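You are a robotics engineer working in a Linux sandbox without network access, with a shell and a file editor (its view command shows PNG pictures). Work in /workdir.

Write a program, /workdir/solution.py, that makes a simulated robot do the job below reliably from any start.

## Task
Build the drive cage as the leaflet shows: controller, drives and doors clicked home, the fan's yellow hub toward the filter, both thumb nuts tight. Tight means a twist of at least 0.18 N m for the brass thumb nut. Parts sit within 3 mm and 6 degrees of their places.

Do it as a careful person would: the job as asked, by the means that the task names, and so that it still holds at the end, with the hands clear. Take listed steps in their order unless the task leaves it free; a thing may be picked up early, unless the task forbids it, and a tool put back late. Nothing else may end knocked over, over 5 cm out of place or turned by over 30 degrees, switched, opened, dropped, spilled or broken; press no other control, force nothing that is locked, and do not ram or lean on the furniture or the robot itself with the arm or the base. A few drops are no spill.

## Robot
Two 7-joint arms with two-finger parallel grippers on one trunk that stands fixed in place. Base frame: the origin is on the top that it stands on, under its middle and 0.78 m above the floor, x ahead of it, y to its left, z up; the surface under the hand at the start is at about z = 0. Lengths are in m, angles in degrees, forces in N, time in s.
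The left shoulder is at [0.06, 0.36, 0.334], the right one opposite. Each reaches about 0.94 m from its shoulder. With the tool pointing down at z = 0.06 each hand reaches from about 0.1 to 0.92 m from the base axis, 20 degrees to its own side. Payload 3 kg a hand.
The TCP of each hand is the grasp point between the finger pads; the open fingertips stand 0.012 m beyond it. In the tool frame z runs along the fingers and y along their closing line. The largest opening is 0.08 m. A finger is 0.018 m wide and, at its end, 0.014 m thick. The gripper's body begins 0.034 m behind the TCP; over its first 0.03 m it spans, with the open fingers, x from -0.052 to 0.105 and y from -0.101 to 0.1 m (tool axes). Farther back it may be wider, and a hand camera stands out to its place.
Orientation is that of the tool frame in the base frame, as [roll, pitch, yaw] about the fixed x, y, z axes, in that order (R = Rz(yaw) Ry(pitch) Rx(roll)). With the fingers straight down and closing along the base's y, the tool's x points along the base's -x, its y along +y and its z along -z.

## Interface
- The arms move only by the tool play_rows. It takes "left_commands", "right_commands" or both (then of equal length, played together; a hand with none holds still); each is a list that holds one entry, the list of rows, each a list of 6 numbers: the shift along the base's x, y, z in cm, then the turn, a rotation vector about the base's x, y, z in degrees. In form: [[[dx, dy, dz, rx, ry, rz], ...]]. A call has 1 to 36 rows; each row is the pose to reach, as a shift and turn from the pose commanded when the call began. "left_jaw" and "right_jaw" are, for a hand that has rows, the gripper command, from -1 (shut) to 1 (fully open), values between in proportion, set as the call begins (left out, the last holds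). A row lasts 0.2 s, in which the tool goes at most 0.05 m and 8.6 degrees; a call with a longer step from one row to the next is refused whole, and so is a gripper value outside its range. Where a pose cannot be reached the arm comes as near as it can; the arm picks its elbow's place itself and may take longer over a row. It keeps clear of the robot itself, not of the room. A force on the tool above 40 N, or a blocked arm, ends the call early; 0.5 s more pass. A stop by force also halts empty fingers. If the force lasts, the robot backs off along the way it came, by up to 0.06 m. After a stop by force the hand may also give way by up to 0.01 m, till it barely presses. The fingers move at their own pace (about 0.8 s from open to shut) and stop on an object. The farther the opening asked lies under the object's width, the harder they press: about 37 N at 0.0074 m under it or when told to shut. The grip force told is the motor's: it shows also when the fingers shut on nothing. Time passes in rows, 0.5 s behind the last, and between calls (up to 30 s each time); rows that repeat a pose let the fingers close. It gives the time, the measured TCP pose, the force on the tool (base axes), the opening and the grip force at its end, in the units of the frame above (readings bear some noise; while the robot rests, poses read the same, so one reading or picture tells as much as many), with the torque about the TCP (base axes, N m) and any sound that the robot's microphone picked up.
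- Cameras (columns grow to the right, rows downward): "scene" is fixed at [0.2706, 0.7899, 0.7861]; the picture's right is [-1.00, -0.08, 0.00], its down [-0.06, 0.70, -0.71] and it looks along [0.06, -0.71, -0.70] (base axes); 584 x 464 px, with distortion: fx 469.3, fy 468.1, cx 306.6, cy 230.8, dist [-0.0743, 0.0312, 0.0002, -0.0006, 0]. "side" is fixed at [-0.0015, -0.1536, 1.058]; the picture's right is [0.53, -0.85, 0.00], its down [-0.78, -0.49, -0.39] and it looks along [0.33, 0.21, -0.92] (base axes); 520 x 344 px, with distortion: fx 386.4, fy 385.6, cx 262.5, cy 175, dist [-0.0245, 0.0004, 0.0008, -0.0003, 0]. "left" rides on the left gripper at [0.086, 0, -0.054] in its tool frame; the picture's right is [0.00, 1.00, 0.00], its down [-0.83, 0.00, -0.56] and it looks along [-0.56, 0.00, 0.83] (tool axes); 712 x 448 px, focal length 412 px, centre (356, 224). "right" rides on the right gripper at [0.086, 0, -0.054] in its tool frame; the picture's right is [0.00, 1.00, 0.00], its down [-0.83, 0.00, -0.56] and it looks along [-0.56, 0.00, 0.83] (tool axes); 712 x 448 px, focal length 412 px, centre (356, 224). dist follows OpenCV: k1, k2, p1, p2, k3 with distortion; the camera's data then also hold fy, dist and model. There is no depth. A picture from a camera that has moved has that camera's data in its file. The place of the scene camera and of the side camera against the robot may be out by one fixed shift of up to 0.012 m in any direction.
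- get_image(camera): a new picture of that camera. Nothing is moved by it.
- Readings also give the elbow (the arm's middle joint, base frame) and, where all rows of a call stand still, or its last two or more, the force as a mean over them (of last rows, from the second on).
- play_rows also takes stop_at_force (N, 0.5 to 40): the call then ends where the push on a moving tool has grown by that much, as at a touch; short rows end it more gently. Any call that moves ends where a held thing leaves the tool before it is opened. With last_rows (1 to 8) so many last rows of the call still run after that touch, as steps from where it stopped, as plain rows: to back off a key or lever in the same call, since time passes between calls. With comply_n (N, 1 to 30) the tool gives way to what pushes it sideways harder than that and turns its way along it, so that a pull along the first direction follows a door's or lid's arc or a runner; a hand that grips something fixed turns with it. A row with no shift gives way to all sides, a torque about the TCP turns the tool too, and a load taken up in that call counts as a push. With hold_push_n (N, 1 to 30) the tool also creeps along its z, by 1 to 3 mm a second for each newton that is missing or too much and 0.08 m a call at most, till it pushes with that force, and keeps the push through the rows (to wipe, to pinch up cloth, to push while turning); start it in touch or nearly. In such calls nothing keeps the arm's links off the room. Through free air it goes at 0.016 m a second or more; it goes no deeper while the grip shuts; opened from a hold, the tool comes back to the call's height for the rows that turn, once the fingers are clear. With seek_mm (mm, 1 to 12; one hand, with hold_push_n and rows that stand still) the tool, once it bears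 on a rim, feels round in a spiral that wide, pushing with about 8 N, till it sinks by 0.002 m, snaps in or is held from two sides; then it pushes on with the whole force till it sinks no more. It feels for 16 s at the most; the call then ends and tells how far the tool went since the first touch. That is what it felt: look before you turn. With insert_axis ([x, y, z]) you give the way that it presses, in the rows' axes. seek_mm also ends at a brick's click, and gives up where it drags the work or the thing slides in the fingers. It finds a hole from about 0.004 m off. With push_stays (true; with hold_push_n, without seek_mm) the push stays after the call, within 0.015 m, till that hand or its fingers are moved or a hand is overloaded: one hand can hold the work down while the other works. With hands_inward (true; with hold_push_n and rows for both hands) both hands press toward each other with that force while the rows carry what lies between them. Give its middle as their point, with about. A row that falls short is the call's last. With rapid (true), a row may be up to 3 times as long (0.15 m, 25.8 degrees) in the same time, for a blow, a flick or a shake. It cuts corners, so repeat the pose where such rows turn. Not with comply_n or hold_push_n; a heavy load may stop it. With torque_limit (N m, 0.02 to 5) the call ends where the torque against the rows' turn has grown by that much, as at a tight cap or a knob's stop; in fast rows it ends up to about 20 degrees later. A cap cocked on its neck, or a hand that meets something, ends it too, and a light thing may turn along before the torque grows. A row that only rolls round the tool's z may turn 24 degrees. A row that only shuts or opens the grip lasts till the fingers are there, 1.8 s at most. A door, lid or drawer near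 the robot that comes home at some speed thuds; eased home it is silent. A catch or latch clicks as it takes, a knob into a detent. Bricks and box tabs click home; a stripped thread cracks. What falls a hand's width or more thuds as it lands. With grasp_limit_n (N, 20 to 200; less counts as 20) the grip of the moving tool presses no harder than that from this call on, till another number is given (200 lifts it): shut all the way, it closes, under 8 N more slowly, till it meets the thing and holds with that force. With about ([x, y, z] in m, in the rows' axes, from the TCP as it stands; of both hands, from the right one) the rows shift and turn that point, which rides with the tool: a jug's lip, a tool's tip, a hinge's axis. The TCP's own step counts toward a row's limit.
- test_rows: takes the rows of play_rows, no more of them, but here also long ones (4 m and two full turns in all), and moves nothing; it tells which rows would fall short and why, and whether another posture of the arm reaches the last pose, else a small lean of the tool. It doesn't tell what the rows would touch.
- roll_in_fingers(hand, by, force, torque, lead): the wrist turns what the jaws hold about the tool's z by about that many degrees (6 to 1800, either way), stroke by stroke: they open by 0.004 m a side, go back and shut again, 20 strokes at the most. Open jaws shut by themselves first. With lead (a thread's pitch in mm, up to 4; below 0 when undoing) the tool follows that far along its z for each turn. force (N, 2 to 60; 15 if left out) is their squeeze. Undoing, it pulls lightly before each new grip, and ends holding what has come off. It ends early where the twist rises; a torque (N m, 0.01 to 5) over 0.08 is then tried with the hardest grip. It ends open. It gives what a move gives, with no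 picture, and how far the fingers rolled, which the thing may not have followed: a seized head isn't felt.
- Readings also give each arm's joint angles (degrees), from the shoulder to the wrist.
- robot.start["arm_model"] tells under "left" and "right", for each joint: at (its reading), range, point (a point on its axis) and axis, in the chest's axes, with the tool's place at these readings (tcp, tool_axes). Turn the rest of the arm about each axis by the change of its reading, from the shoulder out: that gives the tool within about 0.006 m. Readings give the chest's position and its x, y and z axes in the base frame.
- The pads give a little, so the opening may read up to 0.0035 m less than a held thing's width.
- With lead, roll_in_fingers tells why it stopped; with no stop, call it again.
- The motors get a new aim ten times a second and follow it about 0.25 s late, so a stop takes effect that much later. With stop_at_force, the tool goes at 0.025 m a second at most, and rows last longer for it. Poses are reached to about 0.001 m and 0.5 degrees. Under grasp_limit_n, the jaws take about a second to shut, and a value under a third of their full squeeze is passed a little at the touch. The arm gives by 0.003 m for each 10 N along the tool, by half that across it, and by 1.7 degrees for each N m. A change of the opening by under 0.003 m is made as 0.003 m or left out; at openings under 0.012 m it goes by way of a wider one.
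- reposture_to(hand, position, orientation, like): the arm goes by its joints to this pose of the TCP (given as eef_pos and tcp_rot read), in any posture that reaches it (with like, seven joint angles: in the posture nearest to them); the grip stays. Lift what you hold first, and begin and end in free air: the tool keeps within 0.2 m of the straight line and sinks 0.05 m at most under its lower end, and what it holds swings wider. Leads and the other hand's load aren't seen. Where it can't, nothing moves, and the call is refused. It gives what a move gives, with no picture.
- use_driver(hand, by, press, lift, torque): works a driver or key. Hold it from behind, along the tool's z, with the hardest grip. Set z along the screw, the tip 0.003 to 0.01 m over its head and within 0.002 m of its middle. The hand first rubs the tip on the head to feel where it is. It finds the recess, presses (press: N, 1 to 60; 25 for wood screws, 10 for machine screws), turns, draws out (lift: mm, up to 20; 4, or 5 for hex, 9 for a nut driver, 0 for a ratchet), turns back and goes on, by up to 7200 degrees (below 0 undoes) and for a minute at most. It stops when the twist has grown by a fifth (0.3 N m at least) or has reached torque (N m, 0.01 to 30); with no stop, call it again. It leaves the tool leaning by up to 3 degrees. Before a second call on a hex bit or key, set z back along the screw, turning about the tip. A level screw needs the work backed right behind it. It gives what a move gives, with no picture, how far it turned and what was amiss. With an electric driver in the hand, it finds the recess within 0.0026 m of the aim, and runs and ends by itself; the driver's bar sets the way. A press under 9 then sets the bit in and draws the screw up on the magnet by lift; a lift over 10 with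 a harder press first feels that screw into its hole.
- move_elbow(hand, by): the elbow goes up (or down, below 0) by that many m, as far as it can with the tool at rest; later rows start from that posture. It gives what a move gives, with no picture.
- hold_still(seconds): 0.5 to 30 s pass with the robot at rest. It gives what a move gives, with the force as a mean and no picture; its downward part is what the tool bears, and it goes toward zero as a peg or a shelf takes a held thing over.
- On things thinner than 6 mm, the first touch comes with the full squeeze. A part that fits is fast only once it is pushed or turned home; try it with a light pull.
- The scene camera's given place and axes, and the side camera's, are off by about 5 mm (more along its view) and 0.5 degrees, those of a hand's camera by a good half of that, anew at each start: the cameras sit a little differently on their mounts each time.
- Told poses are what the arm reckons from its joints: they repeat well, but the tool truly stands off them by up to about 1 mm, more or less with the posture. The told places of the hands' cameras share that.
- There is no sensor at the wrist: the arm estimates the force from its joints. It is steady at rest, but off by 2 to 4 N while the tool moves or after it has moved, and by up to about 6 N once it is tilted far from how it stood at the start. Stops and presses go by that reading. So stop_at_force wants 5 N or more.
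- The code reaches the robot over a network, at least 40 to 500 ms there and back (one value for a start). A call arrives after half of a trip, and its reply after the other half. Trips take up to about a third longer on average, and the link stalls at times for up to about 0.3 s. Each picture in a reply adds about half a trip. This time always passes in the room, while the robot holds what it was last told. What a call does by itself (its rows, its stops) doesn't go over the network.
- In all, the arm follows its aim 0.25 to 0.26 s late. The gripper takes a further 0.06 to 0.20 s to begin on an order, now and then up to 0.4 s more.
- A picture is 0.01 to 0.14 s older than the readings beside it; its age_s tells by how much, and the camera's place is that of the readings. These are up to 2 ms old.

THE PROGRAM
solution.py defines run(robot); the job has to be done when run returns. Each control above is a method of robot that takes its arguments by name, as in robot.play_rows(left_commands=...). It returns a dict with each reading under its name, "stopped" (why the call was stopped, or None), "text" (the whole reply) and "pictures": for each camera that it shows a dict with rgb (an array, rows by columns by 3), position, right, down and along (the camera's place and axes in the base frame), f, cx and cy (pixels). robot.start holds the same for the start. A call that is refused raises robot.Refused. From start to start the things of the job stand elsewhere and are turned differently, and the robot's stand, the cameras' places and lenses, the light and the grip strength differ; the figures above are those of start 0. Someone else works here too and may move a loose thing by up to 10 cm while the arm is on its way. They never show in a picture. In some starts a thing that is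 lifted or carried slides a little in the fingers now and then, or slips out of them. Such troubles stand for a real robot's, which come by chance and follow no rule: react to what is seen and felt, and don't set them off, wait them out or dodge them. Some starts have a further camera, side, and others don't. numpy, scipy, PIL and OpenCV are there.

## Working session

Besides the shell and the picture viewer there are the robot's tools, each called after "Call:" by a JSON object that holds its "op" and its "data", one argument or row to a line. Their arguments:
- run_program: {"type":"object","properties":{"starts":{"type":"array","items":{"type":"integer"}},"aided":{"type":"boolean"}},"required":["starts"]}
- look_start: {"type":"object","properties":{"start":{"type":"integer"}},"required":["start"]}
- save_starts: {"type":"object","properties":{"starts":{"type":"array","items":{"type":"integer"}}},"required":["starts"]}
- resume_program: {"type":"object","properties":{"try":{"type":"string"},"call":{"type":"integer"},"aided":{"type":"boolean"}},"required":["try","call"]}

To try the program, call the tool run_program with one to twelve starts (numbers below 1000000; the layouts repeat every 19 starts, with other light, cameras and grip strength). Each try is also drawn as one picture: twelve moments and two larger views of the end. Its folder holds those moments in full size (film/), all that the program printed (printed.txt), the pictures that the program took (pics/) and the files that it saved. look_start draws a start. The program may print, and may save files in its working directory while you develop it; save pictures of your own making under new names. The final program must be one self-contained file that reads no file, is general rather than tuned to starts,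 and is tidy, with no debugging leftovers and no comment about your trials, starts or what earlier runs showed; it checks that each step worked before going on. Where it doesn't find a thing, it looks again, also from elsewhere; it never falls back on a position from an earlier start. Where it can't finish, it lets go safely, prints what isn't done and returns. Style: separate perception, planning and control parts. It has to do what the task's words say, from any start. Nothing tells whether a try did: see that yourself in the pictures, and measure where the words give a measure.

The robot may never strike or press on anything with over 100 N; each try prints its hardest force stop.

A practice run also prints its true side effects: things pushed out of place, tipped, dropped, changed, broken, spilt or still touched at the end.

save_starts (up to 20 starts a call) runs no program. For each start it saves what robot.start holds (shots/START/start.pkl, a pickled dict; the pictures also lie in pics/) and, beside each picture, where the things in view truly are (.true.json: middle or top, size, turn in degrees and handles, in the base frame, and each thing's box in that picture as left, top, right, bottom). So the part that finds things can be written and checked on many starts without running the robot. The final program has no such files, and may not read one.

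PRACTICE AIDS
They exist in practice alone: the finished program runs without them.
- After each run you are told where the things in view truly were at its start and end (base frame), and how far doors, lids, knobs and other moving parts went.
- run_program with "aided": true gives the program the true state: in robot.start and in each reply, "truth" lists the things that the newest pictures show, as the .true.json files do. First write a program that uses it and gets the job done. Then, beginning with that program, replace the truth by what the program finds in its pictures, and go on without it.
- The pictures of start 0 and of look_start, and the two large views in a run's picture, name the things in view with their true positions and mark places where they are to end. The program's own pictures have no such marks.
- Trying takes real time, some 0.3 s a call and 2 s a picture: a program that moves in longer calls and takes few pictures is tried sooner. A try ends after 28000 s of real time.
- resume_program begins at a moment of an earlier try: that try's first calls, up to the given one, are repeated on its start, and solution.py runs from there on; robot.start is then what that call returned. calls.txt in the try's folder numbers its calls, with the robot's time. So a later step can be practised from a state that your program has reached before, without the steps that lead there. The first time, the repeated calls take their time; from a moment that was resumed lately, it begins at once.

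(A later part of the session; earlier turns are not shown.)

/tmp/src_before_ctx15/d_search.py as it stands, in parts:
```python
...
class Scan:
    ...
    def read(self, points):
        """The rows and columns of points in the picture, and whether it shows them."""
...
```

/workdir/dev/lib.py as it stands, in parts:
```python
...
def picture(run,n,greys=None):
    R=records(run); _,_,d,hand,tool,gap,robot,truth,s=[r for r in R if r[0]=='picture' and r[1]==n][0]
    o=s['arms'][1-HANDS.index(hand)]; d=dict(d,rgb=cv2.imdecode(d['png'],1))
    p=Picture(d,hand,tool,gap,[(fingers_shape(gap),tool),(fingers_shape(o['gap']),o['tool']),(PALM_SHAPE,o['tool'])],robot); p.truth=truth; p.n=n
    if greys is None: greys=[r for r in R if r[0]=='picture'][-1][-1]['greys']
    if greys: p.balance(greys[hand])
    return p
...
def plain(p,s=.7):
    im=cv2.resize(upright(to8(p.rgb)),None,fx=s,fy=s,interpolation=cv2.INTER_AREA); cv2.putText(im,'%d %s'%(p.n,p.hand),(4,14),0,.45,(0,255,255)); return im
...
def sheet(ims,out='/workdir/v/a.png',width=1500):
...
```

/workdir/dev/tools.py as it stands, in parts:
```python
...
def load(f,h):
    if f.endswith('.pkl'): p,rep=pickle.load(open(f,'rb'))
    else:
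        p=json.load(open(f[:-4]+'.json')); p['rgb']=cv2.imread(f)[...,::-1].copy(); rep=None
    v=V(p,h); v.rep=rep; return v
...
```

```bash
cd /workdir; cat src/b_shapes.py; t=$(grep -m1 TROUBLE runs/063_start106/log.txt | sed 's/^\[\([0-9]*\) .*/\1/'); W=175 dev/lg.sh 063_start106 $((t-25)) $((t+90)) | head -40; grep -n "pick bar" -A14 runs/063_start103/log.txt | cut -c1-160
```

```text
# --- The shapes. The cage's x runs from the controller to the filter, its y to the studs' side and
# --- its z up from the table. Each part has the cage's axes when it is in place.

COLOURS = {  # as an upward face looks where the table shows as TABLE_GREY
    "black": (42, 41, 42), "slate": (58, 58, 61), "green": (54, 138, 68), "red": (120, 38, 34),
    "yellow": (170, 145, 28), "white": (180, 175, 165), "blue": (42, 85, 154), "orange": (180, 86, 42),
    "brass": (140, 115, 48), "steel": (111, 116, 128), "silver": (150, 150, 152), "grey": (128, 128, 130),
    "tan": (100, 92, 75), "shade": (19, 24, 21), "finger": (200, 205, 210), "paper": (200, 188, 172),
}
TABLE_GREY = 102.0
RIM, POST_TOP, STUD_TOP = 128.0, 135.8, 156.0
STUDS = ((-100.0, 22.0), (100.0, 22.0))
BAYS = (-50.0, -26.0, -2.0, 22.0)
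GUIDES = [(-76.0, 2.2, "red")] + [(x, 7.6, "green") for x in BAYS] + [(52.0, 15.6, "yellow"), (80.0, 5.6, "white")]


def cage_shape():
    solids = [box(pm(104), pm(38), (10, 18), "shade", plain=True), box(pm(124), pm(52), (0, 10), "tan", plain=True)]
    for s in (-1, 1):
        solids += [box(pm(106), (38 * s, 40 * s), (10, RIM - 1.7), "steel"),
                   box((104 * s, 106 * s), pm(38), (10, RIM - 1.7), "steel"),
                   prism([(35.4 * s, 122), (35.4 * s, 126), (37.4 * s, RIM), (40.1 * s, RIM), (40.1 * s, 126.5),
                          (38 * s, 122)], 0, pm(94), "black"),
                   box(pm(94), (37.8 * s, 38 * s), (18, 122), "shade", plain=True)]
        for (x, width, colour), t in grid(GUIDES, (-1, 1)):
            inner, outer = x + t * width / 2, x + t * (width / 2 + 3.2)
            solids.append(prism([(inner, 18), (inner, RIM - 2.4), (inner + 2.2 * t, RIM - 0.1), (outer, RIM - 1.1),
                                 (outer, 18)], 1, (30.8 * s, 35.6 * s), colour))
    for x, y in STUDS:
        solids += [box((x - 6.5, x + 6.5), (y - 9, y + 9), (105, POST_TOP), "steel", bevel=0.8),
                   disc((x, y), 3, 2, (POST_TOP, STUD_TOP), "silver", sides=8, plain=True)]
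    return Shape(solids, spacing=2.5)


def fingers_shape(gap):
    """Both fingers in the tool frame at an opening."""
    solids = []
    for s in (-1, 1):
        face = gap / MM / 2
        solids += [box(pm(9.2), (s * (face + 2.5), s * (face + 9.1)), (-3, 8.9), "black"),
                   box(pm(9.2), (s * face, s * (face + 2.5)), (-3, 8.9), "black", plain=True),
                   box(pm(9.2), (s * face, s * (face + 9.1)), (-7, -3), "black", plain=True),
                   box(pm(9.2), (s * (face + 9.1), s * (face + 13.7)), (-7, 8.9), "finger", plain=True),
                   prism([(s * (face + 7), -6.5), (s * (face + 14), -6.5), (s * (face + 26), -24),
                          (s * (face + 26), -36), (s * (face + 16), -36), (s * (face + 16), -22)],
                         0, pm(10.5), "finger", plain=True)]
    return Shape(solids, spacing=1.0)


def rest_shape(half_length, half_width, height, *holders):
    """A plate with holders, each given by its x and y ranges."""
    return Shape([box(pm(half_length), pm(half_width), (0, 8), "grey")]
                 + [box(xs, ys, (8, height), "grey", plain=True) for xs, ys in holders], spacing=4)


CAGE = cage_shape()
CAGE_DEPTHS = Shape([box(pm(104), pm(38), (10, 85), "shade", plain=True)])  # too dark to show a part's edges
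SHAPES = {
    "cage": CAGE,
    "leaflet": Shape([prism([(-93, 0), (-90, 0), (53, 265), (50, 265)], 0, pm(210), "paper")], spacing=10),
    "drive rest": rest_shape(98, 50, 28, *[((x - 7, x + 7), pm(39)) for x in (-78, -43, -12, 18, 48, 78)]),
    "fan rest": rest_shape(105, 50, 20, ((66, 88), pm(39)),
                           *[((x - 6.5, x + 6.5), pm(39)) for x in (-79, -43, -7, 29)]),
    "bar rest": rest_shape(120, 40, 15, *[((x - 4, x + 4), (7, 33)) for x in pm(61)]),
    "controller": Shape([box((-4, -2.4), pm(35), pm(55), "red"),
                         box((-2.4, 4), pm(19.5), (3, 52.5), "slate", plain=True),
                         box((-4.05, -2.35), pm(28), (-55.05, -49), "yellow")]
                        + [box((-2.5, -2.35), (y - 6, y + 6), (-25.5, -11.5), "slate") for y in (-16, 0, 16)]),
    "drive": Shape([box(pm(3.5), pm(35), (-44.7, 50), "slate", bevel=1.0),
                    box(pm(3.55), (-30, -14), (-30.3, 50.05), "green"),
                    box((3, 3.55), (-9, 31.5), (-23, 37.5), "silver")]
                   + [box(pm(3.5), ys, (-50, -44), "slate", bevel=1.0) for ys in ((-35, -30), (8, 35))]),
    "fan": Shape([prism(clipped(35, 35, 1.8), 0, pm(7.5), "slate", bevel=0.3),
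                  disc((0, 0), 12.9, 0, (7, 7.55), "yellow")]),
    "filter": Shape([box(pm(2.5), pm(35), (-64, 45.5), "white", bevel=0.8),
                     box(pm(2.5), (-27.8, -4), (45.5, 64.2), "white", bevel=0.8),
                     box(pm(2.55), pm(28.8), (-5.7, 36.8), "slate"),
                     box(pm(2.55), pm(28.8), (-55, -12.8), "slate")]),
    "door": Shape([box(pm(11), pm(40), (-8.7, -0.9), "black", bevel=1.0),
                   box(pm(3.5), pm(34.7), (-14.5, -8.7), "black"),
                   box(pm(4), (-34.3, -2.3), (-0.9, 14.4), "blue", bevel=1.0)]),
    "bar": Shape([prism(clipped(110, 9, 1.2), 2, pm(4), "orange", bevel=0.3)]
                 + [disc((x, 0), 3.4, 2, pm(4.02), "shade", sides=12) for x in pm(100)]),
    "nut": Shape([disc((0, 0), 12.8, 2, (-2.5, 6.5), "brass", sides=20),
                  disc((0, 0), 6, 2, (-6.5, -2.5), "brass", sides=12, plain=True)]
                 + [disc((0, 0), 3.3, 2, (6 * s, 6.52 * s), "shade", sides=12) for s in (-1, 1)]),
}
PARTS = ("bar", "door", "controller", "filter", "drive", "fan", "nut")  # the easiest to tell first
RESTS = {"controller": ("drive rest", (42, 0)), "fan": ("fan rest", (-77, 0)), "bar": ("bar rest", (0, -20))}


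class Place:
    """Where a part belongs in the cage's frame. It meets the cage at the height `mouth`, and may be let go
    up to `drop` above its place; `symmetries` are turns that leave it the same."""

    def __init__(self, kind, position, mouth, drop, clicks=False, symmetries=(np.eye(4),)):
        self.kind, self.pose, self.clicks, self.symmetries = kind, shift(*np.array(position) * MM), clicks, symmetries
        self.entry = mouth * MM - SHAPES[kind].corners[:, 2].min() - self.pose[2, 3]
        self.drop = drop * MM


def leaflet_places():
    """All places in the leaflet's order."""
    return ([Place("controller", (-72.8, 0, 75), RIM, 80, clicks=True)]
            + [Place("drive", (x, 0, 70), RIM, 80, clicks=True) for x in BAYS]
            + [Place("fan", (52, 0, 97), RIM, 40), Place("filter", (80, 0, 84), RIM, 80)]
            + [Place("door", (x, 0, 136.7), RIM, 0, clicks=True) for x in BAYS]
            + [Place("bar", (0, STUDS[0][1], POST_TOP + 4), STUD_TOP, 9, symmetries=(np.eye(4), turn("z", 180)))]
            + [Place("nut", (x, y, POST_TOP + 14.5), STUD_TOP, 6, symmetries=[turn("z", a) for a in range(0, 360, 30)])
               for x, y in STUDS])
[562 581]  observer <499.7 239.8 366.0|179.9 20.7 45.2>
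[562 583]  held 0.87 203 <0.1 0.2 1.1|-0.3 0.4 0.2>
[567 587]  held 0.86 166 <0.2 0.3 0.4|0.1 0.2 0.4>
[567 587]  miss 1.10 <0.6 0.2 0.6|-0.2 0.1 0.3>
[572 588]  lowered 21.18 21.00 -0.00 [-0.9 -0.5  2.8]
[576 591]  check (0.8896984391407818, 160) <-0.2 -0.2 1.0|0.4 0.4 0.6>
[576 591] === fill filter 80.00
[576 595] pick filter left <225.5 449.9 72.0|-0.0 0.1 -53.8> hold <0.0 -16.0 58.0|180.0 44.0 90.0> 0.02
[582 597] track filter 0.61 44 <1.6 3.4 0.0|0.0 -0.2 -0.2>
[586 601] track filter 0.29 87 <-0.3 0.1 0.0|-0.1 0.0 -0.3>
[586 602] track filter 0.14 25 <-0.7 2.6 0.0|-0.0 0.1 -0.6>
[586 602] TROUBLE it isn't where it was
[586 602] === fill filter 80.00
[598 612] found filter 0.51 <227.8 449.8 72.2|0.3 -0.0 -54.8>
[598 612] track filter 0.80 348 <0.0 -0.0 -0.2|-0.2 0.0 -0.0>
[598 621] pick filter left <227.8 449.8 72.0|0.1 -0.0 -54.8> hold <0.0 -16.0 58.0|-180.0 -44.0 -90.0> 0.02
[604 623] track filter 0.98 82 <-0.0 0.3 -0.0|-0.1 0.0 -0.0>
[608 624] track filter 0.98 166 <-0.2 0.1 -0.0|0.0 0.0 0.0>
[614 625]  grip 4.50 5.00 [ 1.8 -2.5 -0.9]
[626 631]  observer <341.3 -118.5 328.1|179.9 20.5 -90.0>
[626 633]  held 0.86 444 <0.6 -0.4 -0.5|-0.0 0.5 0.3>
[632 637]  held 0.86 395 <0.2 0.1 0.2|-0.1 -0.2 0.1>
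[632 637]  miss 1.09 <-0.3 0.4 0.8|0.1 -0.3 0.0>
[639 640]  lowered 9.29 9.00 0.00 [ 1.8 -1.4 -0.1]
[643 644]  check (0.9416041825220565, 142) <-0.2 0.1 0.6|0.1 0.1 -0.2>
[643 644] === fill door -50.00
[643 648] pick door right <546.6 -37.6 11.0|-95.1 -89.9 -65.1> hold <4.0 -18.0 12.0|180.0 -80.0 180.0> 0.04
[653 651] track door 0.88 160 <-0.0 -0.1 -0.7|-0.1 -0.0 -0.1>
[660 653] track door 0.78 283 <0.1 0.2 -0.4|0.2 0.0 -0.1>
[666 655]  grip 31.20 32.00 [ 0.6 -0.8  1.3]
[670 657]  held 1.00 60 <0.3 0.5 -0.4|0.1 0.6 -0.1>
[670 658] set down <600.0 -140.0 13.9|0.0 -35.0 180.0>
543:[904 717] pick bar right <532.0 -249.4 19.0|0.0 0.1 92.3> hold <38.0 0.0 4.0|180.0 0.0 0.0> 0.03
544-[911 719]  swing right 7.49
545-[911 719]     pic 147 right
546-[911 719] track bar 1.00 318 <0.2 -0.3 0.0|-0.0 0.0 0.0>
547-[917 721]     pic 148 right
548-[917 721] track bar 0.99 602 <-0.1 0.0 0.0|-0.0 -0.1 -0.0>
549-[922 722]  grip 17.50 18.00 [0.1 0.8 0.7]
550-[930 726]  swing right 9.79
551-[931 726]  observer <359.8 200.1 325.7|-179.9 20.6 90.0>
552-[931 726]     pic 149 right
553-[931 727]     pic 150 left
554-[931 727]  anchor right 0.83 202 <0.5 0.4 0.8|-0.0 0.1 -0.0>
555-[931 728]  anchor left 0.81 234 <-0.0 -0.4 -0.4|0.1 0.1 -0.1>
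556-[931 728]  held 0.96 378 <-0.1 0.0 0.4|0.0 -0.4 -0.0>
557-[935 729]     pic 151 right
```

```bash
cd /workdir; python3 - <<'EOF'
import json,glob
for f in sorted(glob.glob('shots/80/pics/*.true.json'))[:1]+['shots/80/pics/000_scene.true.json']:
    d=json.load(open(f))
    for t in (d if isinstance(d,list) else d.get('things',d)):
        if 'bar' in str(t)[:60]: print(t)
EOF
cat > /tmp/a.py <<'EOF'
exec(open('/workdir/dev/lib.py').read())
ps=[picture('063_start103',n) for n in (147,148,150,152)]
sheet([plain(p,.9) for p in ps],width=1300)
EOF
OMP_NUM_THREADS=1 python3 /tmp/a.py; grep -n "STANCES" -A22 src/d_search.py | sed -n 1,50p; grep -n '"bar"' src/*.py | cut -c1-170
```

```text
{'name': 'lock bar', 'centre': [0.432, -0.286, 0.019], 'size': [0.22, 0.018, 0.008], 'yaw': -102.0, 'tilt': 0, 'foot_top_z': [0.015, 0.023]}
{'name': 'lock bar rest', 'centre': [0.413, -0.282, 0.008], 'size': [0.24, 0.08, 0.015], 'yaw': -102.0, 'tilt': 0, 'foot_top_z': [0.0, 0.015]}
{'name': 'lock bar', 'centre': [0.432, -0.286, 0.019], 'size': [0.22, 0.018, 0.008], 'yaw': -102.0, 'tilt': 0, 'foot_top_z': [0.015, 0.023], 'box': [278, 101, 310, 161]}
{'name': 'lock bar rest', 'centre': [0.413, -0.282, 0.008], 'size': [0.24, 0.08, 0.015], 'yaw': -102.0, 'tilt': 0, 'foot_top_z': [0.0, 0.015], 'box': [271, 103, 330, 172]}
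214:STANCES = {
215-    "cage": lying("cage", (-76, -33, 127), "red", (0,)),
216-    "leaflet": lying("leaflet", (180, -80, 25), "paper", (0,)),
217-    "controller": lying("controller", (-3.2, 27, 50), "red", (0, 90, -90)),
218-    "drive": lying("drive", (0, -22, 49), "green", (0, 90, -90)),
219-    "fan": lying("fan", (0, 0, 33), "dark", (0, 90, -90)),
220-    "filter": lying("filter", (0, -16, 61), "white", (0, 90, -90)),
221-    "door": lying("door", (0, -18, 8), "blue", (90, -90, 35, -35, 115, -115, 0)),
222-    "bar": lying("bar", (0, 0, 4), "orange", (0,), yaws=180),
223-    "nut": lying("nut", (8, 0, 5), "gold", (0,), yaws=12) + lying("nut", (8, 0, -1), "gold", (180,), yaws=12),
224-}
src/b_shapes.py:84:    "bar": Shape([prism(clipped(110, 9, 1.2), 2, pm(4), "orange", bevel=0.3)]
src/b_shapes.py:90:PARTS = ("bar", "door", "controller", "filter", "drive", "fan", "nut")  # the easiest to tell first
src/b_shapes.py:91:RESTS = {"controller": ("drive rest", (42, 0)), "fan": ("fan rest", (-77, 0)), "bar": ("bar rest", (0, -20))}
src/b_shapes.py:110:            + [Place("bar", (0, STUDS[0][1], POST_TOP + 4), STUD_TOP, 9, symmetries=(np.eye(4), turn("z", 180)))]
src/d_search.py:91:        self.steady = self.tilt > 0 or kind in ("fan", "bar", "nut")  # the others topple easily when upright
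src/d_search.py:92:        self.bases = (0.0, 0.008, 0.015)[:2 + (kind == "bar")]  # the table, a rest's plate, the saddles on it
src/d_search.py:222:    "bar": lying("bar", (0, 0, 4), "orange", (0,), yaws=180),
src/d_tumbled.py:5:LOOKALIKES = {"fan": [turn("x", angle) for angle in (0, 90, 180, 270)], "bar": [np.eye(4), turn("x", 180)]}
src/h_grasps.py:88:    if kind == "bar":
src/i_planner.py:12:                "door": (0, -11, 14.4), "bar": (0, 0, 4)}
src/k_job.py:69:                likely = scene.of_kind(kind) or scene.of_kind("drive" if kind in ("controller", "filter") else "bar")
```

View /workdir/v/a.png

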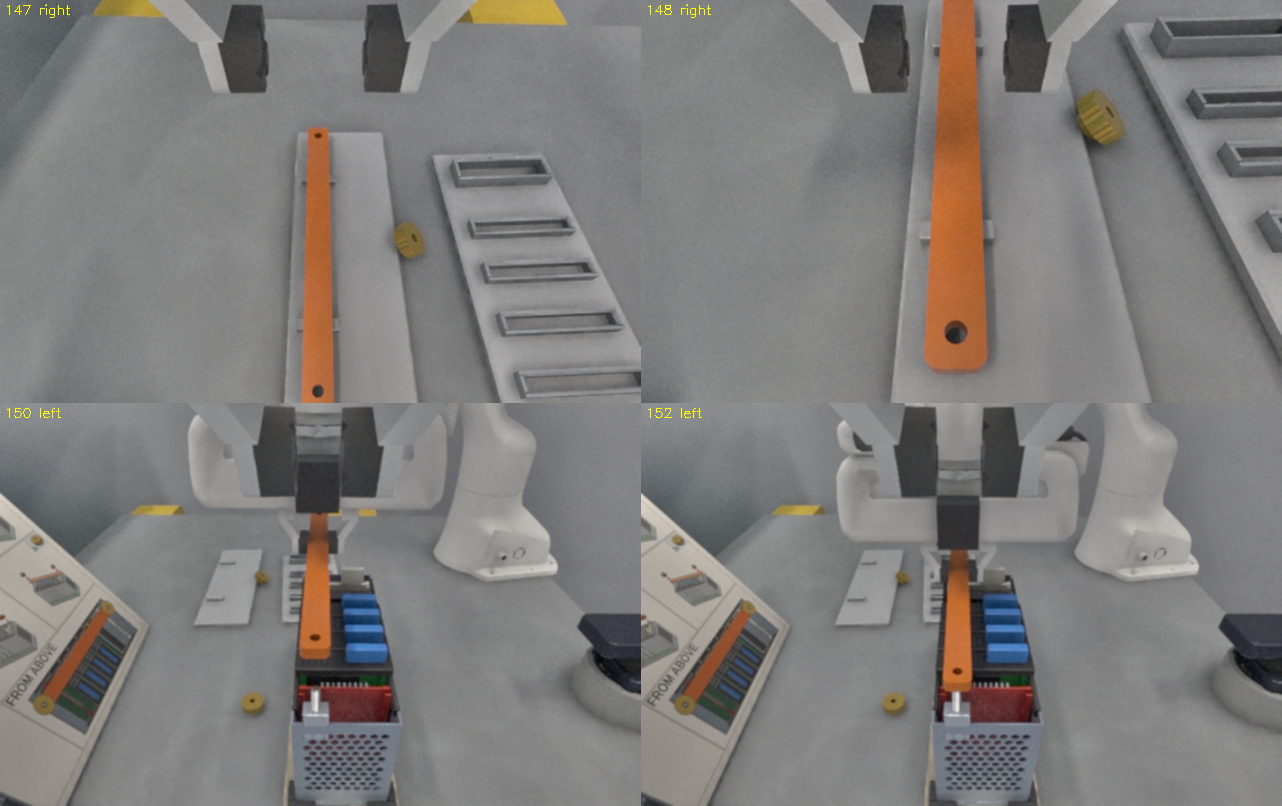

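```bash
cd /workdir; ls; wc -l src/*.py; sed -n 80,135p src/b_shapes.py
```

```text
dev
pics
runs
shots
solution.py
src
start0
v
   290 src/a_geometry.py
   112 src/b_shapes.py
   239 src/c_edges.py
   224 src/d_search.py
   132 src/d_tumbled.py
   232 src/e_scene.py
   174 src/e_view.py
   110 src/f_kinematics.py
    64 src/g_clearance.py
   181 src/h_grasps.py
   561 src/i_planner.py
   283 src/j_motion.py
   576 src/k_job.py
  3178 total
                     box(pm(2.55), pm(28.8), (-55, -12.8), "slate")]),
    "door": Shape([box(pm(11), pm(40), (-8.7, -0.9), "black", bevel=1.0),
                   box(pm(3.5), pm(34.7), (-14.5, -8.7), "black"),
                   box(pm(4), (-34.3, -2.3), (-0.9, 14.4), "blue", bevel=1.0)]),
    "bar": Shape([prism(clipped(110, 9, 1.2), 2, pm(4), "orange", bevel=0.3)]
                 + [disc((x, 0), 3.4, 2, pm(4.02), "shade", sides=12) for x in pm(100)]),
    "nut": Shape([disc((0, 0), 12.8, 2, (-2.5, 6.5), "brass", sides=20),
                  disc((0, 0), 6, 2, (-6.5, -2.5), "brass", sides=12, plain=True)]
                 + [disc((0, 0), 3.3, 2, (6 * s, 6.52 * s), "shade", sides=12) for s in (-1, 1)]),
}
PARTS = ("bar", "door", "controller", "filter", "drive", "fan", "nut")  # the easiest to tell first
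RESTS = {"controller": ("drive rest", (42, 0)), "fan": ("fan rest", (-77, 0)), "bar": ("bar rest", (0, -20))}


class Place:
    """Where a part belongs in the cage's frame. It meets the cage at the height `mouth`, and may be let go
    up to `drop` above its place; `symmetries` are turns that leave it the same."""

    def __init__(self, kind, position, mouth, drop, clicks=False, symmetries=(np.eye(4),)):
        self.kind, self.pose, self.clicks, self.symmetries = kind, shift(*np.array(position) * MM), clicks, symmetries
        self.entry = mouth * MM - SHAPES[kind].corners[:, 2].min() - self.pose[2, 3]
        self.drop = drop * MM


def leaflet_places():
    """All places in the leaflet's order."""
    return ([Place("controller", (-72.8, 0, 75), RIM, 80, clicks=True)]
            + [Place("drive", (x, 0, 70), RIM, 80, clicks=True) for x in BAYS]
            + [Place("fan", (52, 0, 97), RIM, 40), Place("filter", (80, 0, 84), RIM, 80)]
            + [Place("door", (x, 0, 136.7), RIM, 0, clicks=True) for x in BAYS]
            + [Place("bar", (0, STUDS[0][1], POST_TOP + 4), STUD_TOP, 9, symmetries=(np.eye(4), turn("z", 180)))]
            + [Place("nut", (x, y, POST_TOP + 14.5), STUD_TOP, 6, symmetries=[turn("z", a) for a in range(0, 360, 30)])
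               for x, y in STUDS])
```

```bash
cd /workdir; cat src/k_job.py
```

```text
# --- The job.

SURVEY = ((0.36, 0.37, 5), (0.17, 0.13, -15), (0.36, 0.12, 0), (0.56, 0.15, 18))  # x, y to the arm's side, pitch
SIDES = (((-40, -70, -10, -100), (25, 10, -10)), ((40, 70, 100, 10), (25, 10, -10)),
         ((0, 20, -20, 60, -60), (-5, -20)), ((110, -110, 85, -85, 140, -140), (35, 20)))
PUSHES, DRAG_PUSH = (20.0, 27.0, 33.0), 9.0  # newtons: pushes that click a part home, and one that drags it along
ATTEMPTS = 14
PLAINLY_SEEN = 0.75  # the share of a part's edges that leaves no doubt about its pose
SEATED, CLICKED = 0.0022, 0.0035  # how far over its seat a part may be measured: as such, and once clicked or tight


class Surveyor:
    """Points the hand cameras at the table to find the parts."""

    def __init__(self, scene, vision, planner, motion):
        self.scene, self.vision, self.planner, self.motion = scene, vision, planner, motion

    def snap(self, arm):
        picture = self.motion.snap(arm)
        if arm.hand in self.vision.greys:
            picture.balance(self.vision.greys[arm.hand])
        return picture

    def look(self, target, views, arms=None, without=()):
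        """A list with the picture from the first view that an empty hand can take; empty if there is none."""
        for arm in arms or sorted(self.motion.arms, key=lambda a: -a.side * target[1]):
            ways = self.planner.viewings(arm, np.array(target), views, self.scene.solid_room(without))
            if not arm.load and self.motion.reach_any(ways):
                return [self.snap(arm)]
        return []

    def survey(self, needed):
        """Finds the cage and the parts, and calibrates the cameras."""
        scene, vision, pictures = self.scene, self.vision, []
        for arm in self.motion.arms:
            own = [picture for x, y, pitch in SURVEY for picture in self.look(
                (x, y * arm.side, 0), [(d, yaw, pitch) for yaw, d in grid((0, 20, -20), (0.5, 0.55))], [arm])]
            vision.learn_camera(arm.hand, arm.mount, own)
            pictures += own
        scans = vision.scans(pictures)
        for kind in ("cage", "leaflet"):
            vision.discover(scans, kind, 1)
        if not scene.of_kind("cage"):
            self.search("cage", (0.35, 0.0))
        scene.extent = table_extent(scans, scene.cage.pose[:2, 3], scene.extent)
        log("extent", np.array(scene.extent))  #D
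        middle = carry(scene.cage.pose, (0, 0, 0.1))
        around = []
        for arm, yaw in grid(self.motion.arms, (-75, 0, 75, 150)):
            views = [(d, arm.side * yaw + more, 20) for more, d in grid((0, -15, 15), (0.3, 0.35))]
            around += self.look(middle, views, [arm], [scene.cage])
        vision.calibrate(around)
        pictures += around
        scans = vision.scans(pictures)
        for kind in PARTS:
            vision.discover(scans, kind, needed.count(kind))
        scene.surveyed, scene.clutter = True, clutter(scans, scene.extent, scene.solid_room())
        del scans
        for thing in scene.parts():
            vision.polish(thing, pictures)
        log_scene(self)  #D
        for thing in sorted(scene.parts(), key=lambda t: t.merit):
            if thing.merit < 0.55:
                self.inspect(thing)
        for kind in PARTS:
            for _ in range(needed.count(kind) - len(scene.of_kind(kind))):
                likely = scene.of_kind(kind) or scene.of_kind("drive" if kind in ("controller", "filter") else "bar")
                self.search(kind, (likely or [scene.cage])[0].pose[:2, 3])
        vision.find_rests(pictures)
        log_scene(self)  #D

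    def close_views(self, target, without, distances=(0.28, 0.36), sides=SIDES[:2]):
        """Pictures of a point from some sides, each given by its headings and pitches."""
        return [picture for yaws, pitches in sides for picture in self.look(
            target, [(d, yaw, pitch) for pitch, d, yaw in grid(pitches, distances, yaws)], without=without)]

    def all_round(self, target):
        """Pictures of a point from all sides that the hands get to, with the fingers out of the way."""
        for arm in self.motion.arms:
            if not arm.load:
                self.motion.set_fingers(arm, 0.08)
        return self.close_views(target, self.scene.things, sides=SIDES)

    def inspect(self, thing):
        """Looks closely at a loose thing. Where it isn't there, it is struck from the scene."""
        middle = carry(thing.pose, thing.shape.centre)
        pictures = self.close_views(middle, [thing])
        merit = pictures and self.vision.track(thing, pictures) and thing.merit
        if pictures and merit < PLAINLY_SEEN:
            pictures += self.close_views(middle, [thing], sides=SIDES[2:])
            found = (self.vision.find_alike(thing, pictures)
                     or self.vision.find_fallen(thing.kind, pictures, thing.pose, thing))
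            if found and found.merit > merit + 0.1:
                thing.pose, thing.merit, thing.facing_known = found.pose, found.merit, False
            elif not merit:
                self.scene.things.remove(thing)
        log_truth(thing)  #D
        return thing in self.scene.things

    def inspect_around(self, things):
        """Looks closely at some things and at the loose parts next to them."""
        for thing in things + self.scene.next_to(things):
            thing.inspected = True
            if not self.inspect(thing):
                self.scene.lost.append(thing)

    def settle_facing(self, thing):
        """Looks at a plate's faces to tell which way it is turned."""
        target, normal, pictures = carry(thing.pose, thing.shape.centre), heading(thing.pose), []
        for side in (180, 0):
            views = [(d, wrapped(normal + side + more), pitch)
                     for pitch, more, d in grid((35, 22), both_ways(25, 45), (0.26, 0.34))]
            pictures += self.look(target, views, without=[thing])
            if pictures and self.vision.faces_right_way(thing, pictures[-1:]):
                break
        else:
            if not self.inspect(thing):
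                self.scene.lost.append(thing)
                raise Trouble("it isn't where it was")
            self.vision.faces_right_way(thing, pictures + self.all_round(target), surely=False)
        thing.facing_known = True

    def cage_views(self, place):
        """Yields growing lists of pictures of a place: from where the hands are, then from more sides."""
        pictures = [self.snap(arm) for arm in self.motion.arms if not arm.load]
        yield pictures
        target = carry(self.scene.cage.pose, [*place.pose[:2, 3], RIM * MM])
        for yaws in ((-60, -90, -30), (60, 90, 30), (0, 180)):
            pictures = pictures + self.look(target, [(d, yaw, pitch) for pitch, d, yaw in grid(
                (25, 10), (0.24, 0.3), yaws)], without=self.scene.things)
            yield pictures[-3:]

    def height_over_seat(self, thing):
        """How far over its seat a part is seen. Where it isn't seen in its place at all, it counts as lost."""
        for pictures in self.cage_views(thing.place):
            rise = self.vision.rise_in_place(thing, pictures)
            if rise is not None:
                log_truth(thing)  #D
                return rise
        self.scene.lose(thing)
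        raise Trouble("it isn't in its place")

    def find_again(self, lost, places):
        """Finds a lost part: in a free place that it may have fallen into, or else on the table."""
        cage = self.scene.cage
        for place in places:
            seat = Thing(lost.kind, cage.pose @ place.pose)
            if (place.kind == lost.kind != "nut" and not self.scene.occupant(place)
                    and np.linalg.norm((seat.pose - lost.pose)[:2, 3]) < 0.04):
                seat.place = place
                if any(self.vision.rise_in_place(seat, pictures) is not None
                       for pictures in itertools.islice(self.cage_views(place), 2)):
                    self.scene.things.append(seat)
                    break
        else:
            found = self.search(lost.kind, lost.pose[:2, 3], self.scene.landing(lost))
            if gap_between(found.pose, lost.pose)[0] < 0.005:
                found.tries, found.set_down, found.hard_to_see = lost.tries, lost.set_down, True
        self.scene.lost.remove(lost)

    def search_views(self, near):
        """Yields lists of pictures of the table, from a point outward."""
        yield self.close_views((*near, 0.02), self.scene.things, (0.36, 0.44))
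        (low, far), (right, left) = self.scene.extent
        spots = grid(np.linspace(max(low, 0.08), far - 0.2, 3), np.linspace(right + 0.12, left - 0.12, 4))
        spots.sort(key=lambda spot: np.linalg.norm(spot - near))
        for yaws, spot in grid(((0, 30, -30), (90, -90, 60, -60)), spots):
            yield self.look((*spot, 0.0), [(d, yaw, pitch) for pitch, d, yaw in grid(
                (5, 25, -15), (0.4, 0.5), yaws)], without=self.scene.things)

    def search(self, kind, near, guess=None):
        """Looks over the table until one more thing of a kind is found: in one of its stances, or else lying anyhow,
        at a guessed pose or wherever its tints show."""
        scene, vision, guesses, examined = self.scene, self.vision, [] if guess is None else [guess], []
        for pictures in filter(None, self.search_views(np.array(near))):
            for thing in vision.discover(vision.scans(pictures), kind, 1):
                log("found", kind, thing.merit, thing.pose)  #D
                if (kind == "cage" or len(pictures) > 1 and vision.track(thing, pictures) and thing.merit > PLAINLY_SEEN
                        or self.inspect(thing)):
                    log_truth(thing)  #D
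                    return thing
            spot = None if kind == "cage" else stray_spot(kind, vision.strays(pictures), scene.extent, examined)
            if spot is not None:
                examined.append(spot)
                guesses.append(shift(*spot))
            while guesses:
                guess = guesses.pop(0)
                close = self.all_round(guess[:3, 3])
                if close and (thing := vision.find_fallen(kind, close, guess)):
                    scene.things.append(thing)
                    log_truth(thing)  #D
                    for other in scene.next_to([thing]):
                        vision.track(other, close)
                    return thing
        raise Trouble(f"the {kind} can't be found")


class Handler:
    """Picks parts up and sets them down."""

    def __init__(self, scene, vision, planner, motion, surveyor):
        self.scene, self.vision, self.planner, self.motion, self.surveyor = scene, vision, planner, motion, surveyor
        self.last_arm = None

    def pick(self, thing, grasp, way):
        """Takes a part, following it in the hand's pictures. Returns early where it has to be planned anew."""
        arm, motion, planned = way.arm, self.motion, thing.pose
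        log("pick", thing.kind, arm.hand, thing.pose, "hold", grasp.hold, grasp.opening)  #D
        thing.tries.append((arm, grasp))
        motion.set_fingers(arm, grasp.opening)
        if not motion.reach_any([way]):
            thing.dead_ends += 1
            raise Trouble("no route leads to it")
        pictures, away = [], unit((way.poses[0] - way.poses[1])[:3, 3])
        trusted, thing.hard_to_see = thing.hard_to_see, False
        for back in (0.055, 0.015):
            pictures.append(self.surveyor.snap(arm))
            if not (self.vision.track(thing, pictures) or self.vision.track(thing, pictures[-1:]) or trusted):
                self.scene.lose(thing)
                raise Trouble("it isn't where it was")
            log_truth(thing)  #D
            grasp = self.planner.grasp_again(arm, thing, grasp, planned)
            if grasp is None:
                return motion.rise(arm)
            if not motion.move(arm, shift(*away * back) @ thing.pose @ grasp.hold, step=0.02, opening=grasp.opening,
                               guard=TOUCH + 3):
                raise Trouble("the hand met something")
        if not motion.move(arm, thing.pose @ grasp.hold, step=0.005, guard=TOUCH):
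            raise Trouble("the fingers met something")
        motion.move(arm, arm.aim, opening=0.0)
        log(" grip", arm.gap / MM, grasp.width / MM, arm.force)  #D
        if not grasp.fits(arm.gap):
            if arm.gap < EMPTY_GAP:
                self.scene.lose(thing)
            motion.move(arm, arm.aim, opening=grasp.opening)
            raise Trouble("the fingers didn't close on it")
        thing.pose = swivelled(thing.pose, grasp.skew, arm.tool[:3, 3])
        arm.take(thing, grasp)
        self.last_arm = arm
        if not motion.move(arm, shift(z=LIFT) @ arm.aim, step=0.005, guard=TOUCH + 6):
            self.release(arm)
            raise Trouble("it doesn't come up freely")
        thing.tries, thing.dead_ends = [], 0
        motion.move(arm, shift(*(way.poses[-1] - way.poses[1])[:2, 3]) @ raised(arm.aim, arm.gear()), step=0.03)

    def bring(self, way):
        """Takes the held part to the start of a way."""
        thing = way.arm.load
        if not self.motion.reach_any([way]):
            thing.doubts += 1
            raise Trouble("no route leads on with it")

    def measure(self, arm, observer=None, anew=True):
        """Finds out how the held part sits in the fingers; unless `anew`, that is nearly known. Returns how well the
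        pictures bear it out."""
        thing = arm.load
        pictures = [self.surveyor.snap(a) for a in (arm, observer) if a]
        sights = [self.vision.anchored(p, [thing]) if observer else self.vision.sight(p, [thing]) for p in pictures]
        fit = self.vision.held_pose(thing, arm.tool, sights, anew)
        log(" held", fit.support, fit.count, inverse(thing.pose) @ fit.pose)  #D
        if fit.support < 0.45 * anew or not arm.holds_well():
            thing.doubts += 1
            raise Trouble("it can't be made out in the fingers")
        thing.pose = fit.pose
        arm.take(thing, arm.grasp)
        log_truth(thing)  #D
        return fit.support

    def set_down(self, arm, place):
        """Lays the held part on the table, so that it can be taken in a better way."""
        thing, motion = arm.load, self.motion
        if not arm.grasp.rough:
            self.measure(arm)
        plan = next(filter(None, (self.planner.setting_down(arm, thing, arm.grasp, place, aim) for aim in AIMS)), None)
        if plan is None:
            return self.put_away(arm)
        pose, way = plan
        log("set down", pose)  #D
        self.bring(way)
        if not motion.move(arm, shift(z=0.015) @ way.poses[1], step=0.02, guard=TOUCH):
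            thing.doubts += 1
            raise Trouble("it met something on the way down")
        motion.move(arm, way.poses[1], step=0.005, guard=TOUCH)
        thing.misfits.append((arm, arm.grasp.family))
        self.release(arm)
        thing.pose = pose
        thing.set_down.append(pose)
        motion.move(arm, way.poses[2], step=0.02)
        if not stays(thing.kind, pose):
            self.scene.lose(thing)

    def drag(self, thing, way):
        """Presses on a part with the shut fingertips and draws it over the table."""
        arm, motion, (_, touch, moved, _) = way.arm, self.motion, way.poses
        log("drag", thing.kind, arm.hand, touch, moved)  #D
        thing.dead_ends = 0
        self.scene.dragged_by.append(touch)
        motion.set_fingers(arm, 0.0)
        motion.reach(way)
        self.scene.dragged_from.append(carry(thing.pose, thing.shape.centre)[:2])
        self.scene.lose(thing)
        if (motion.move(arm, shift(z=0.012) @ touch, step=0.015, guard=TOUCH)
                and not motion.move(arm, shift(z=-0.008) @ touch, step=0.002, guard=TOUCH)):
            motion.wipe(arm, (moved - touch)[:2, 3], DRAG_PUSH)
            thing.pose = moved @ inverse(touch) @ thing.pose
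        motion.move(arm, raised(arm.aim, arm.gear()), step=0.02)

    def put_away(self, arm):
        """Lowers what the fingers hold, however it sits in them, until it touches the table, and lets go. Where the
        arm doesn't get to a free spot in a few tries, it does so where it is."""
        thing, motion = arm.load, self.motion
        way = motion.reach_any(self.planner.lowerings(arm, thing))
        if way is None and thing.dead_ends < 2:
            thing.dead_ends += 1
            raise Trouble("there is no room to set it down")
        above, below = way.poses if way else (arm.aim, grounded(arm.aim))
        log("put away", below)  #D
        motion.move(arm, below, step=0.005, guard=TOUCH)
        arm.load = arm.grasp = None
        self.scene.lose(thing)
        motion.move(arm, arm.aim, opening=min(0.08, arm.gap + 0.03))
        motion.move(arm, above, step=0.02)

    def release(self, arm):
        opening = arm.grasp.released()
        if not arm.holds_well():
            raise Trouble("it has slid in the fingers")
        arm.load = arm.grasp = None
        self.motion.move(arm, arm.aim, opening=opening)

    def recover(self):
        """Notes what has left the fingers, brings both hands up into free air, and gets rid of a doubtful hold."""
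        for arm in self.motion.arms:
            if arm.load and arm.gap < EMPTY_GAP:
                self.scene.lose(arm.load)
                arm.load = arm.grasp = None
            if not arm.load and arm.gap > arm.opening + 2 * MM:
                self.motion.move(arm, arm.aim, opening=arm.gap + RELEASE)
            self.motion.rise(arm)
        for arm in self.motion.arms:
            if arm.load and (arm.load.doubts > 1 or not arm.holds_well()):
                self.put_away(arm)


class Job:
    """Takes the parts to their places one after the other."""

    def __init__(self, robot):
        self.scene, self.arms = Scene(), [Arm(hand, robot.start) for hand in HANDS]
        self.vision, self.planner = Vision(self.scene), Planner(self.scene, self.arms)
        self.motion = Motion(robot, self.arms, self.planner)
        self.surveyor = Surveyor(self.scene, self.vision, self.planner, self.motion)
        self.handler = Handler(self.scene, self.vision, self.planner, self.motion, self.surveyor)
        self.places, self.done, self.clicks_before = leaflet_places(), 0, 0

    def build(self):
        self.survey()
        for place in self.places[self.done:]:
            self.fill(place)
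            self.done += 1

    def survey(self):
        """Finds the cage and the parts, beginning anew once after a trouble."""
        if self.scene.surveyed:  #D
            return  #D
        needed = [place.kind for place in self.places]
        try:
            self.surveyor.survey(needed)
        except Trouble as trouble:
            log("TROUBLE", trouble)  #D
            print(f"Looking anew: {trouble}")
            self.handler.recover()
            self.scene.forget()
            self.surveyor.survey(needed)

    def fill(self, place):
        """Gets a part into a place and home, trying anew after each trouble."""
        self.clicks_before = self.motion.clicks
        for attempt in range(ATTEMPTS):
            try:
                log("=== fill", place.kind, place.pose[0, 3] / MM)  #D
                if attempt:
                    self.handler.recover()
                for _ in range(12):
                    if self.scene.occupant(place):
                        return self.seat(self.scene.occupant(place))
                    self.advance(place)
                raise Trouble("no hand gets a good hold of it")
            except Trouble as trouble:
                log("TROUBLE", trouble)  #D
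                print(f"{place.kind}: {trouble}")
        raise Trouble(f"the {place.kind} doesn't go into its place")

    def advance(self, place):
        """Takes the next step toward filling a place."""
        arm = next((arm for arm in self.arms if arm.load), None)
        loose = [thing for thing in self.scene.of_kind(place.kind) if thing.place is None]
        loose = [thing for thing in loose if not thing.boxes().clears(self.scene.cage.boxes(), 0.003)] or loose
        if arm and not arm.holds_well():
            raise Trouble("it has slid in the fingers")
        if arm and self.planner.placing(arm, place.kind, arm.grasp, place):
            self.insert(arm, place)
        elif arm:
            self.handler.set_down(arm, place)
        elif self.scene.lost:
            self.surveyor.find_again(self.scene.lost[0], self.places[self.done:])
        elif unsure := [thing for thing in loose if rivals_of(thing) and not thing.facing_known]:
            self.surveyor.settle_facing(unsure[0])
        elif plan := self.planner.next_drag(t for t in loose if t.dead_ends > 2 and t.kind in ("door", "nut")):
            self.handler.drag(*plan)
        elif plan := self.planner.next_pick(loose, place, self.handler.last_arm):
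            self.handler.pick(*plan)
        elif plan := self.planner.next_drag(thing for thing in loose if thing.inspected):
            self.handler.drag(*plan)
        else:
            self.surveyor.inspect_around(loose)
            raise Trouble("no hand can take it as it lies")

    def insert(self, arm, place):
        """Lines the held part up over its place, lowers it into the cage and lets go."""
        thing, motion, handler = arm.load, self.motion, self.handler
        handler.bring(way := self.planner.placing(arm, place.kind, arm.grasp, place))
        view = motion.reach_any(self.planner.observings(way, place), may_disturb=False)
        observer = view and view.arm
        log(" observer", observer and observer.tool)  #D
        seated = self.scene.cage.pose @ place.pose @ way.symmetry
        hover = shift(z=place.entry + HOVER) @ seated
        handler.measure(arm, observer)
        way = self.planner.placing(arm, place.kind, arm.grasp, place, [way.symmetry])
        if way is None or gap_between(arm.aim, way.poses[0])[1] > 15:
            return
        if not (motion.move(arm, way.poses[0], guard=TOUCH + 6)
                and motion.move(arm, way.poses[1], step=0.015, guard=TOUCH)):
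            thing.doubts += 1
            raise Trouble("it met something over the cage")
        for _ in range(3):
            if handler.measure(arm, observer, anew=False) < 0.5:
                handler.measure(arm, observer)
            corners = thing.shape.corners
            miss = np.linalg.norm(carry(thing.pose, corners) - carry(hover, corners), axis=1).max()
            log(" miss", miss / MM, inverse(hover) @ thing.pose)  #D
            rise = self.planner.lowest_rise(arm, arm.grasp, place, seated)
            if rise is None or miss > 0.02:
                return motion.rise(arm)
            motion.move(arm, hover @ arm.grasp.hold, step=0.012, guard=TOUCH)
            if miss < 2.5 * MM:
                break
        self.lower(arm, place, seated, rise)
        if place.kind == "nut":
            return self.start_nut(arm, place)
        handler.release(arm)
        thing.pose, thing.place = seated, place
        motion.move(arm, shift(z=0.02) @ arm.aim, step=0.01)
        motion.move(arm, raised(arm.aim, arm.gear()))

    def lower(self, arm, place, seated, rise):
        """Lowers the held part into its place, to a height over its seat. Where it catches, it is tried a little
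        to either side; once in its mouth it gets a firmer push. A door that is well in its mouth slides in alone."""
        push, over, offsets = TOUCH, MM * place.clicks, np.array([0, -1, -2, 1, 0]) * arm.side * MM
        for attempt, aside in enumerate(offsets):
            home = seated @ shift(x=aside) @ arm.grasp.hold
            if attempt:
                self.motion.move(arm, shift(z=arm.tool[2, 3] - home[2, 3] + 2 * MM) @ home, step=0.005)
            self.motion.move(arm, shift(z=rise + over) @ home, step=0.005, guard=push)
            height = arm.load.pose[2, 3] - seated[2, 3]
            log(" lowered", height / MM, rise / MM, aside / MM, arm.force)  #D
            if height < rise + 2.5 * MM or attempt and place.kind == "door" and height < place.entry - 1.8 * MM:
                return
            if height < place.entry - 0.7 * MM:
                push, over = PUSHES[0], 0.0 if rise > MM else -4 * MM
        arm.load.doubts += 1
        raise Trouble("it caught on the way in")

    def seat(self, thing):
        """Gets a part that is in its place all the way home; one that sticks out is to be taken out again."""
        felt = np.inf
        for attempt in range(4):
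            rise = self.surveyor.height_over_seat(thing)
            if self.is_home(thing, rise, felt, attempt):
                return
            if thing.kind == "nut":
                self.tighten(thing, rise)
            elif attempt < 3:
                felt = self.press(thing, rise)
        if thing.kind == "door" or thing.kind != "nut" and rise > 2 * CLICKED:
            thing.pose, thing.place = shift(z=rise) @ thing.pose, None
        raise Trouble("it doesn't go home")

    def is_home(self, thing, seen, felt, presses):
        """Judges by a part's click or twist, and by how far over its seat it was seen and felt. A part that should
        click and hasn't been heard to must have stayed on its seat under the hardest pushes."""
        if thing.tight or thing.place.clicks and self.motion.clicks > self.clicks_before:
            return min(seen, felt) < CLICKED and seen < 2 * CLICKED
        if thing.place.clicks:
            return presses > 1 and felt < 0.8 * SEATED and seen < CLICKED
        return thing.kind != "nut" and min(seen, felt) < SEATED and seen < 2 * CLICKED

    def press(self, thing, rise):
        """Presses on a part with the shut fingertips, harder until it clicks. Returns how far over its seat they
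        felt it; infinite if they didn't."""
        motion = self.motion
        way = self.planner.pressing(thing, rise, self.handler.last_arm)
        if way is None:
            raise Trouble("no hand can press it")
        arm, (above, touch, home) = way.arm, way.poses
        motion.reach(way)
        motion.set_fingers(arm, 0.0)
        motion.move(arm, shift(z=0.006) @ touch, step=0.01, guard=TOUCH)
        for push in PUSHES if thing.place.clicks else (TOUCH,):
            motion.move(arm, shift(z=-0.016) @ home, step=0.001, guard=push)
            felt = arm.tool[2, 3] - home[2, 3]
            log(" pressed", push, felt / MM, arm.force, motion.clicks - self.clicks_before)  #D
            motion.move(arm, shift(z=0.005) @ arm.aim)
            if motion.clicks > self.clicks_before:
                break
        motion.move(arm, shift(z=0.02) @ touch, step=0.02)
        motion.move(arm, above)
        return felt if felt > -CLICKED else np.inf

    def start_nut(self, arm, place):
        """Turns the held nut onto the thread of its stud."""
        thing, motion = arm.load, self.motion
        if not arm.holds_well():
            raise Trouble("it has left the fingers")
        arm.load = arm.grasp = None
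        thing.pose, thing.place = self.scene.cage.pose @ place.pose, place
        motion.screw(arm, 540)
        motion.move(arm, shift(z=0.03) @ arm.aim, step=0.01, opening=NUT_OPENING)
        motion.move(arm, raised(arm.aim, arm.gear()))

    def tighten(self, thing, rise):
        """Runs a started nut down until its twist rises, and measures the twist again on a new grip."""
        motion = self.motion
        way = self.planner.screwing(thing, rise, self.handler.last_arm)
        if way is None:
            raise Trouble("no hand can turn it")
        arm = way.arm
        motion.reach(way)
        motion.set_fingers(arm, NUT_OPENING)
        if not motion.move(arm, way.poses[1], step=0.01, guard=TOUCH):
            raise Trouble("the fingers met something")
        for turns in np.diff(np.r_[np.arange(0, rise / MM / NUT_LEAD + 1.4, 2.5), rise / MM / NUT_LEAD + 1.5]):
            if motion.screw(arm, 360 * turns):
                break
        thing.tight = any(motion.wrench(arm, share * NUT_TWIST) for share in (1.0, 0.9, 0.8, 0.8))
        motion.move(arm, shift(z=0.03) @ arm.aim, step=0.01)
        motion.move(arm, raised(arm.aim, arm.gear()))

    def finish(self):
        """Sets down what is still held, and takes both hands clear."""
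        for _ in range(3):
            try:
                self.handler.recover()
                for arm in self.arms:
                    if arm.load:
                        self.handler.put_away(arm)
                for arm in self.arms:
                    self.motion.park(arm)
                return
            except Trouble as trouble:
                print(f"Clearing up: {trouble}")


def run(robot):
    job = Job(robot)
    log_begin(job, robot)  #D
    try:
        job.build()
        print("The drive cage is built.")
    except Trouble as trouble:
        print(f"Stopped: {trouble}")
        print("Not done:", ", ".join(place.kind for place in job.places[job.done:]))
    finally:
        job.finish()
```

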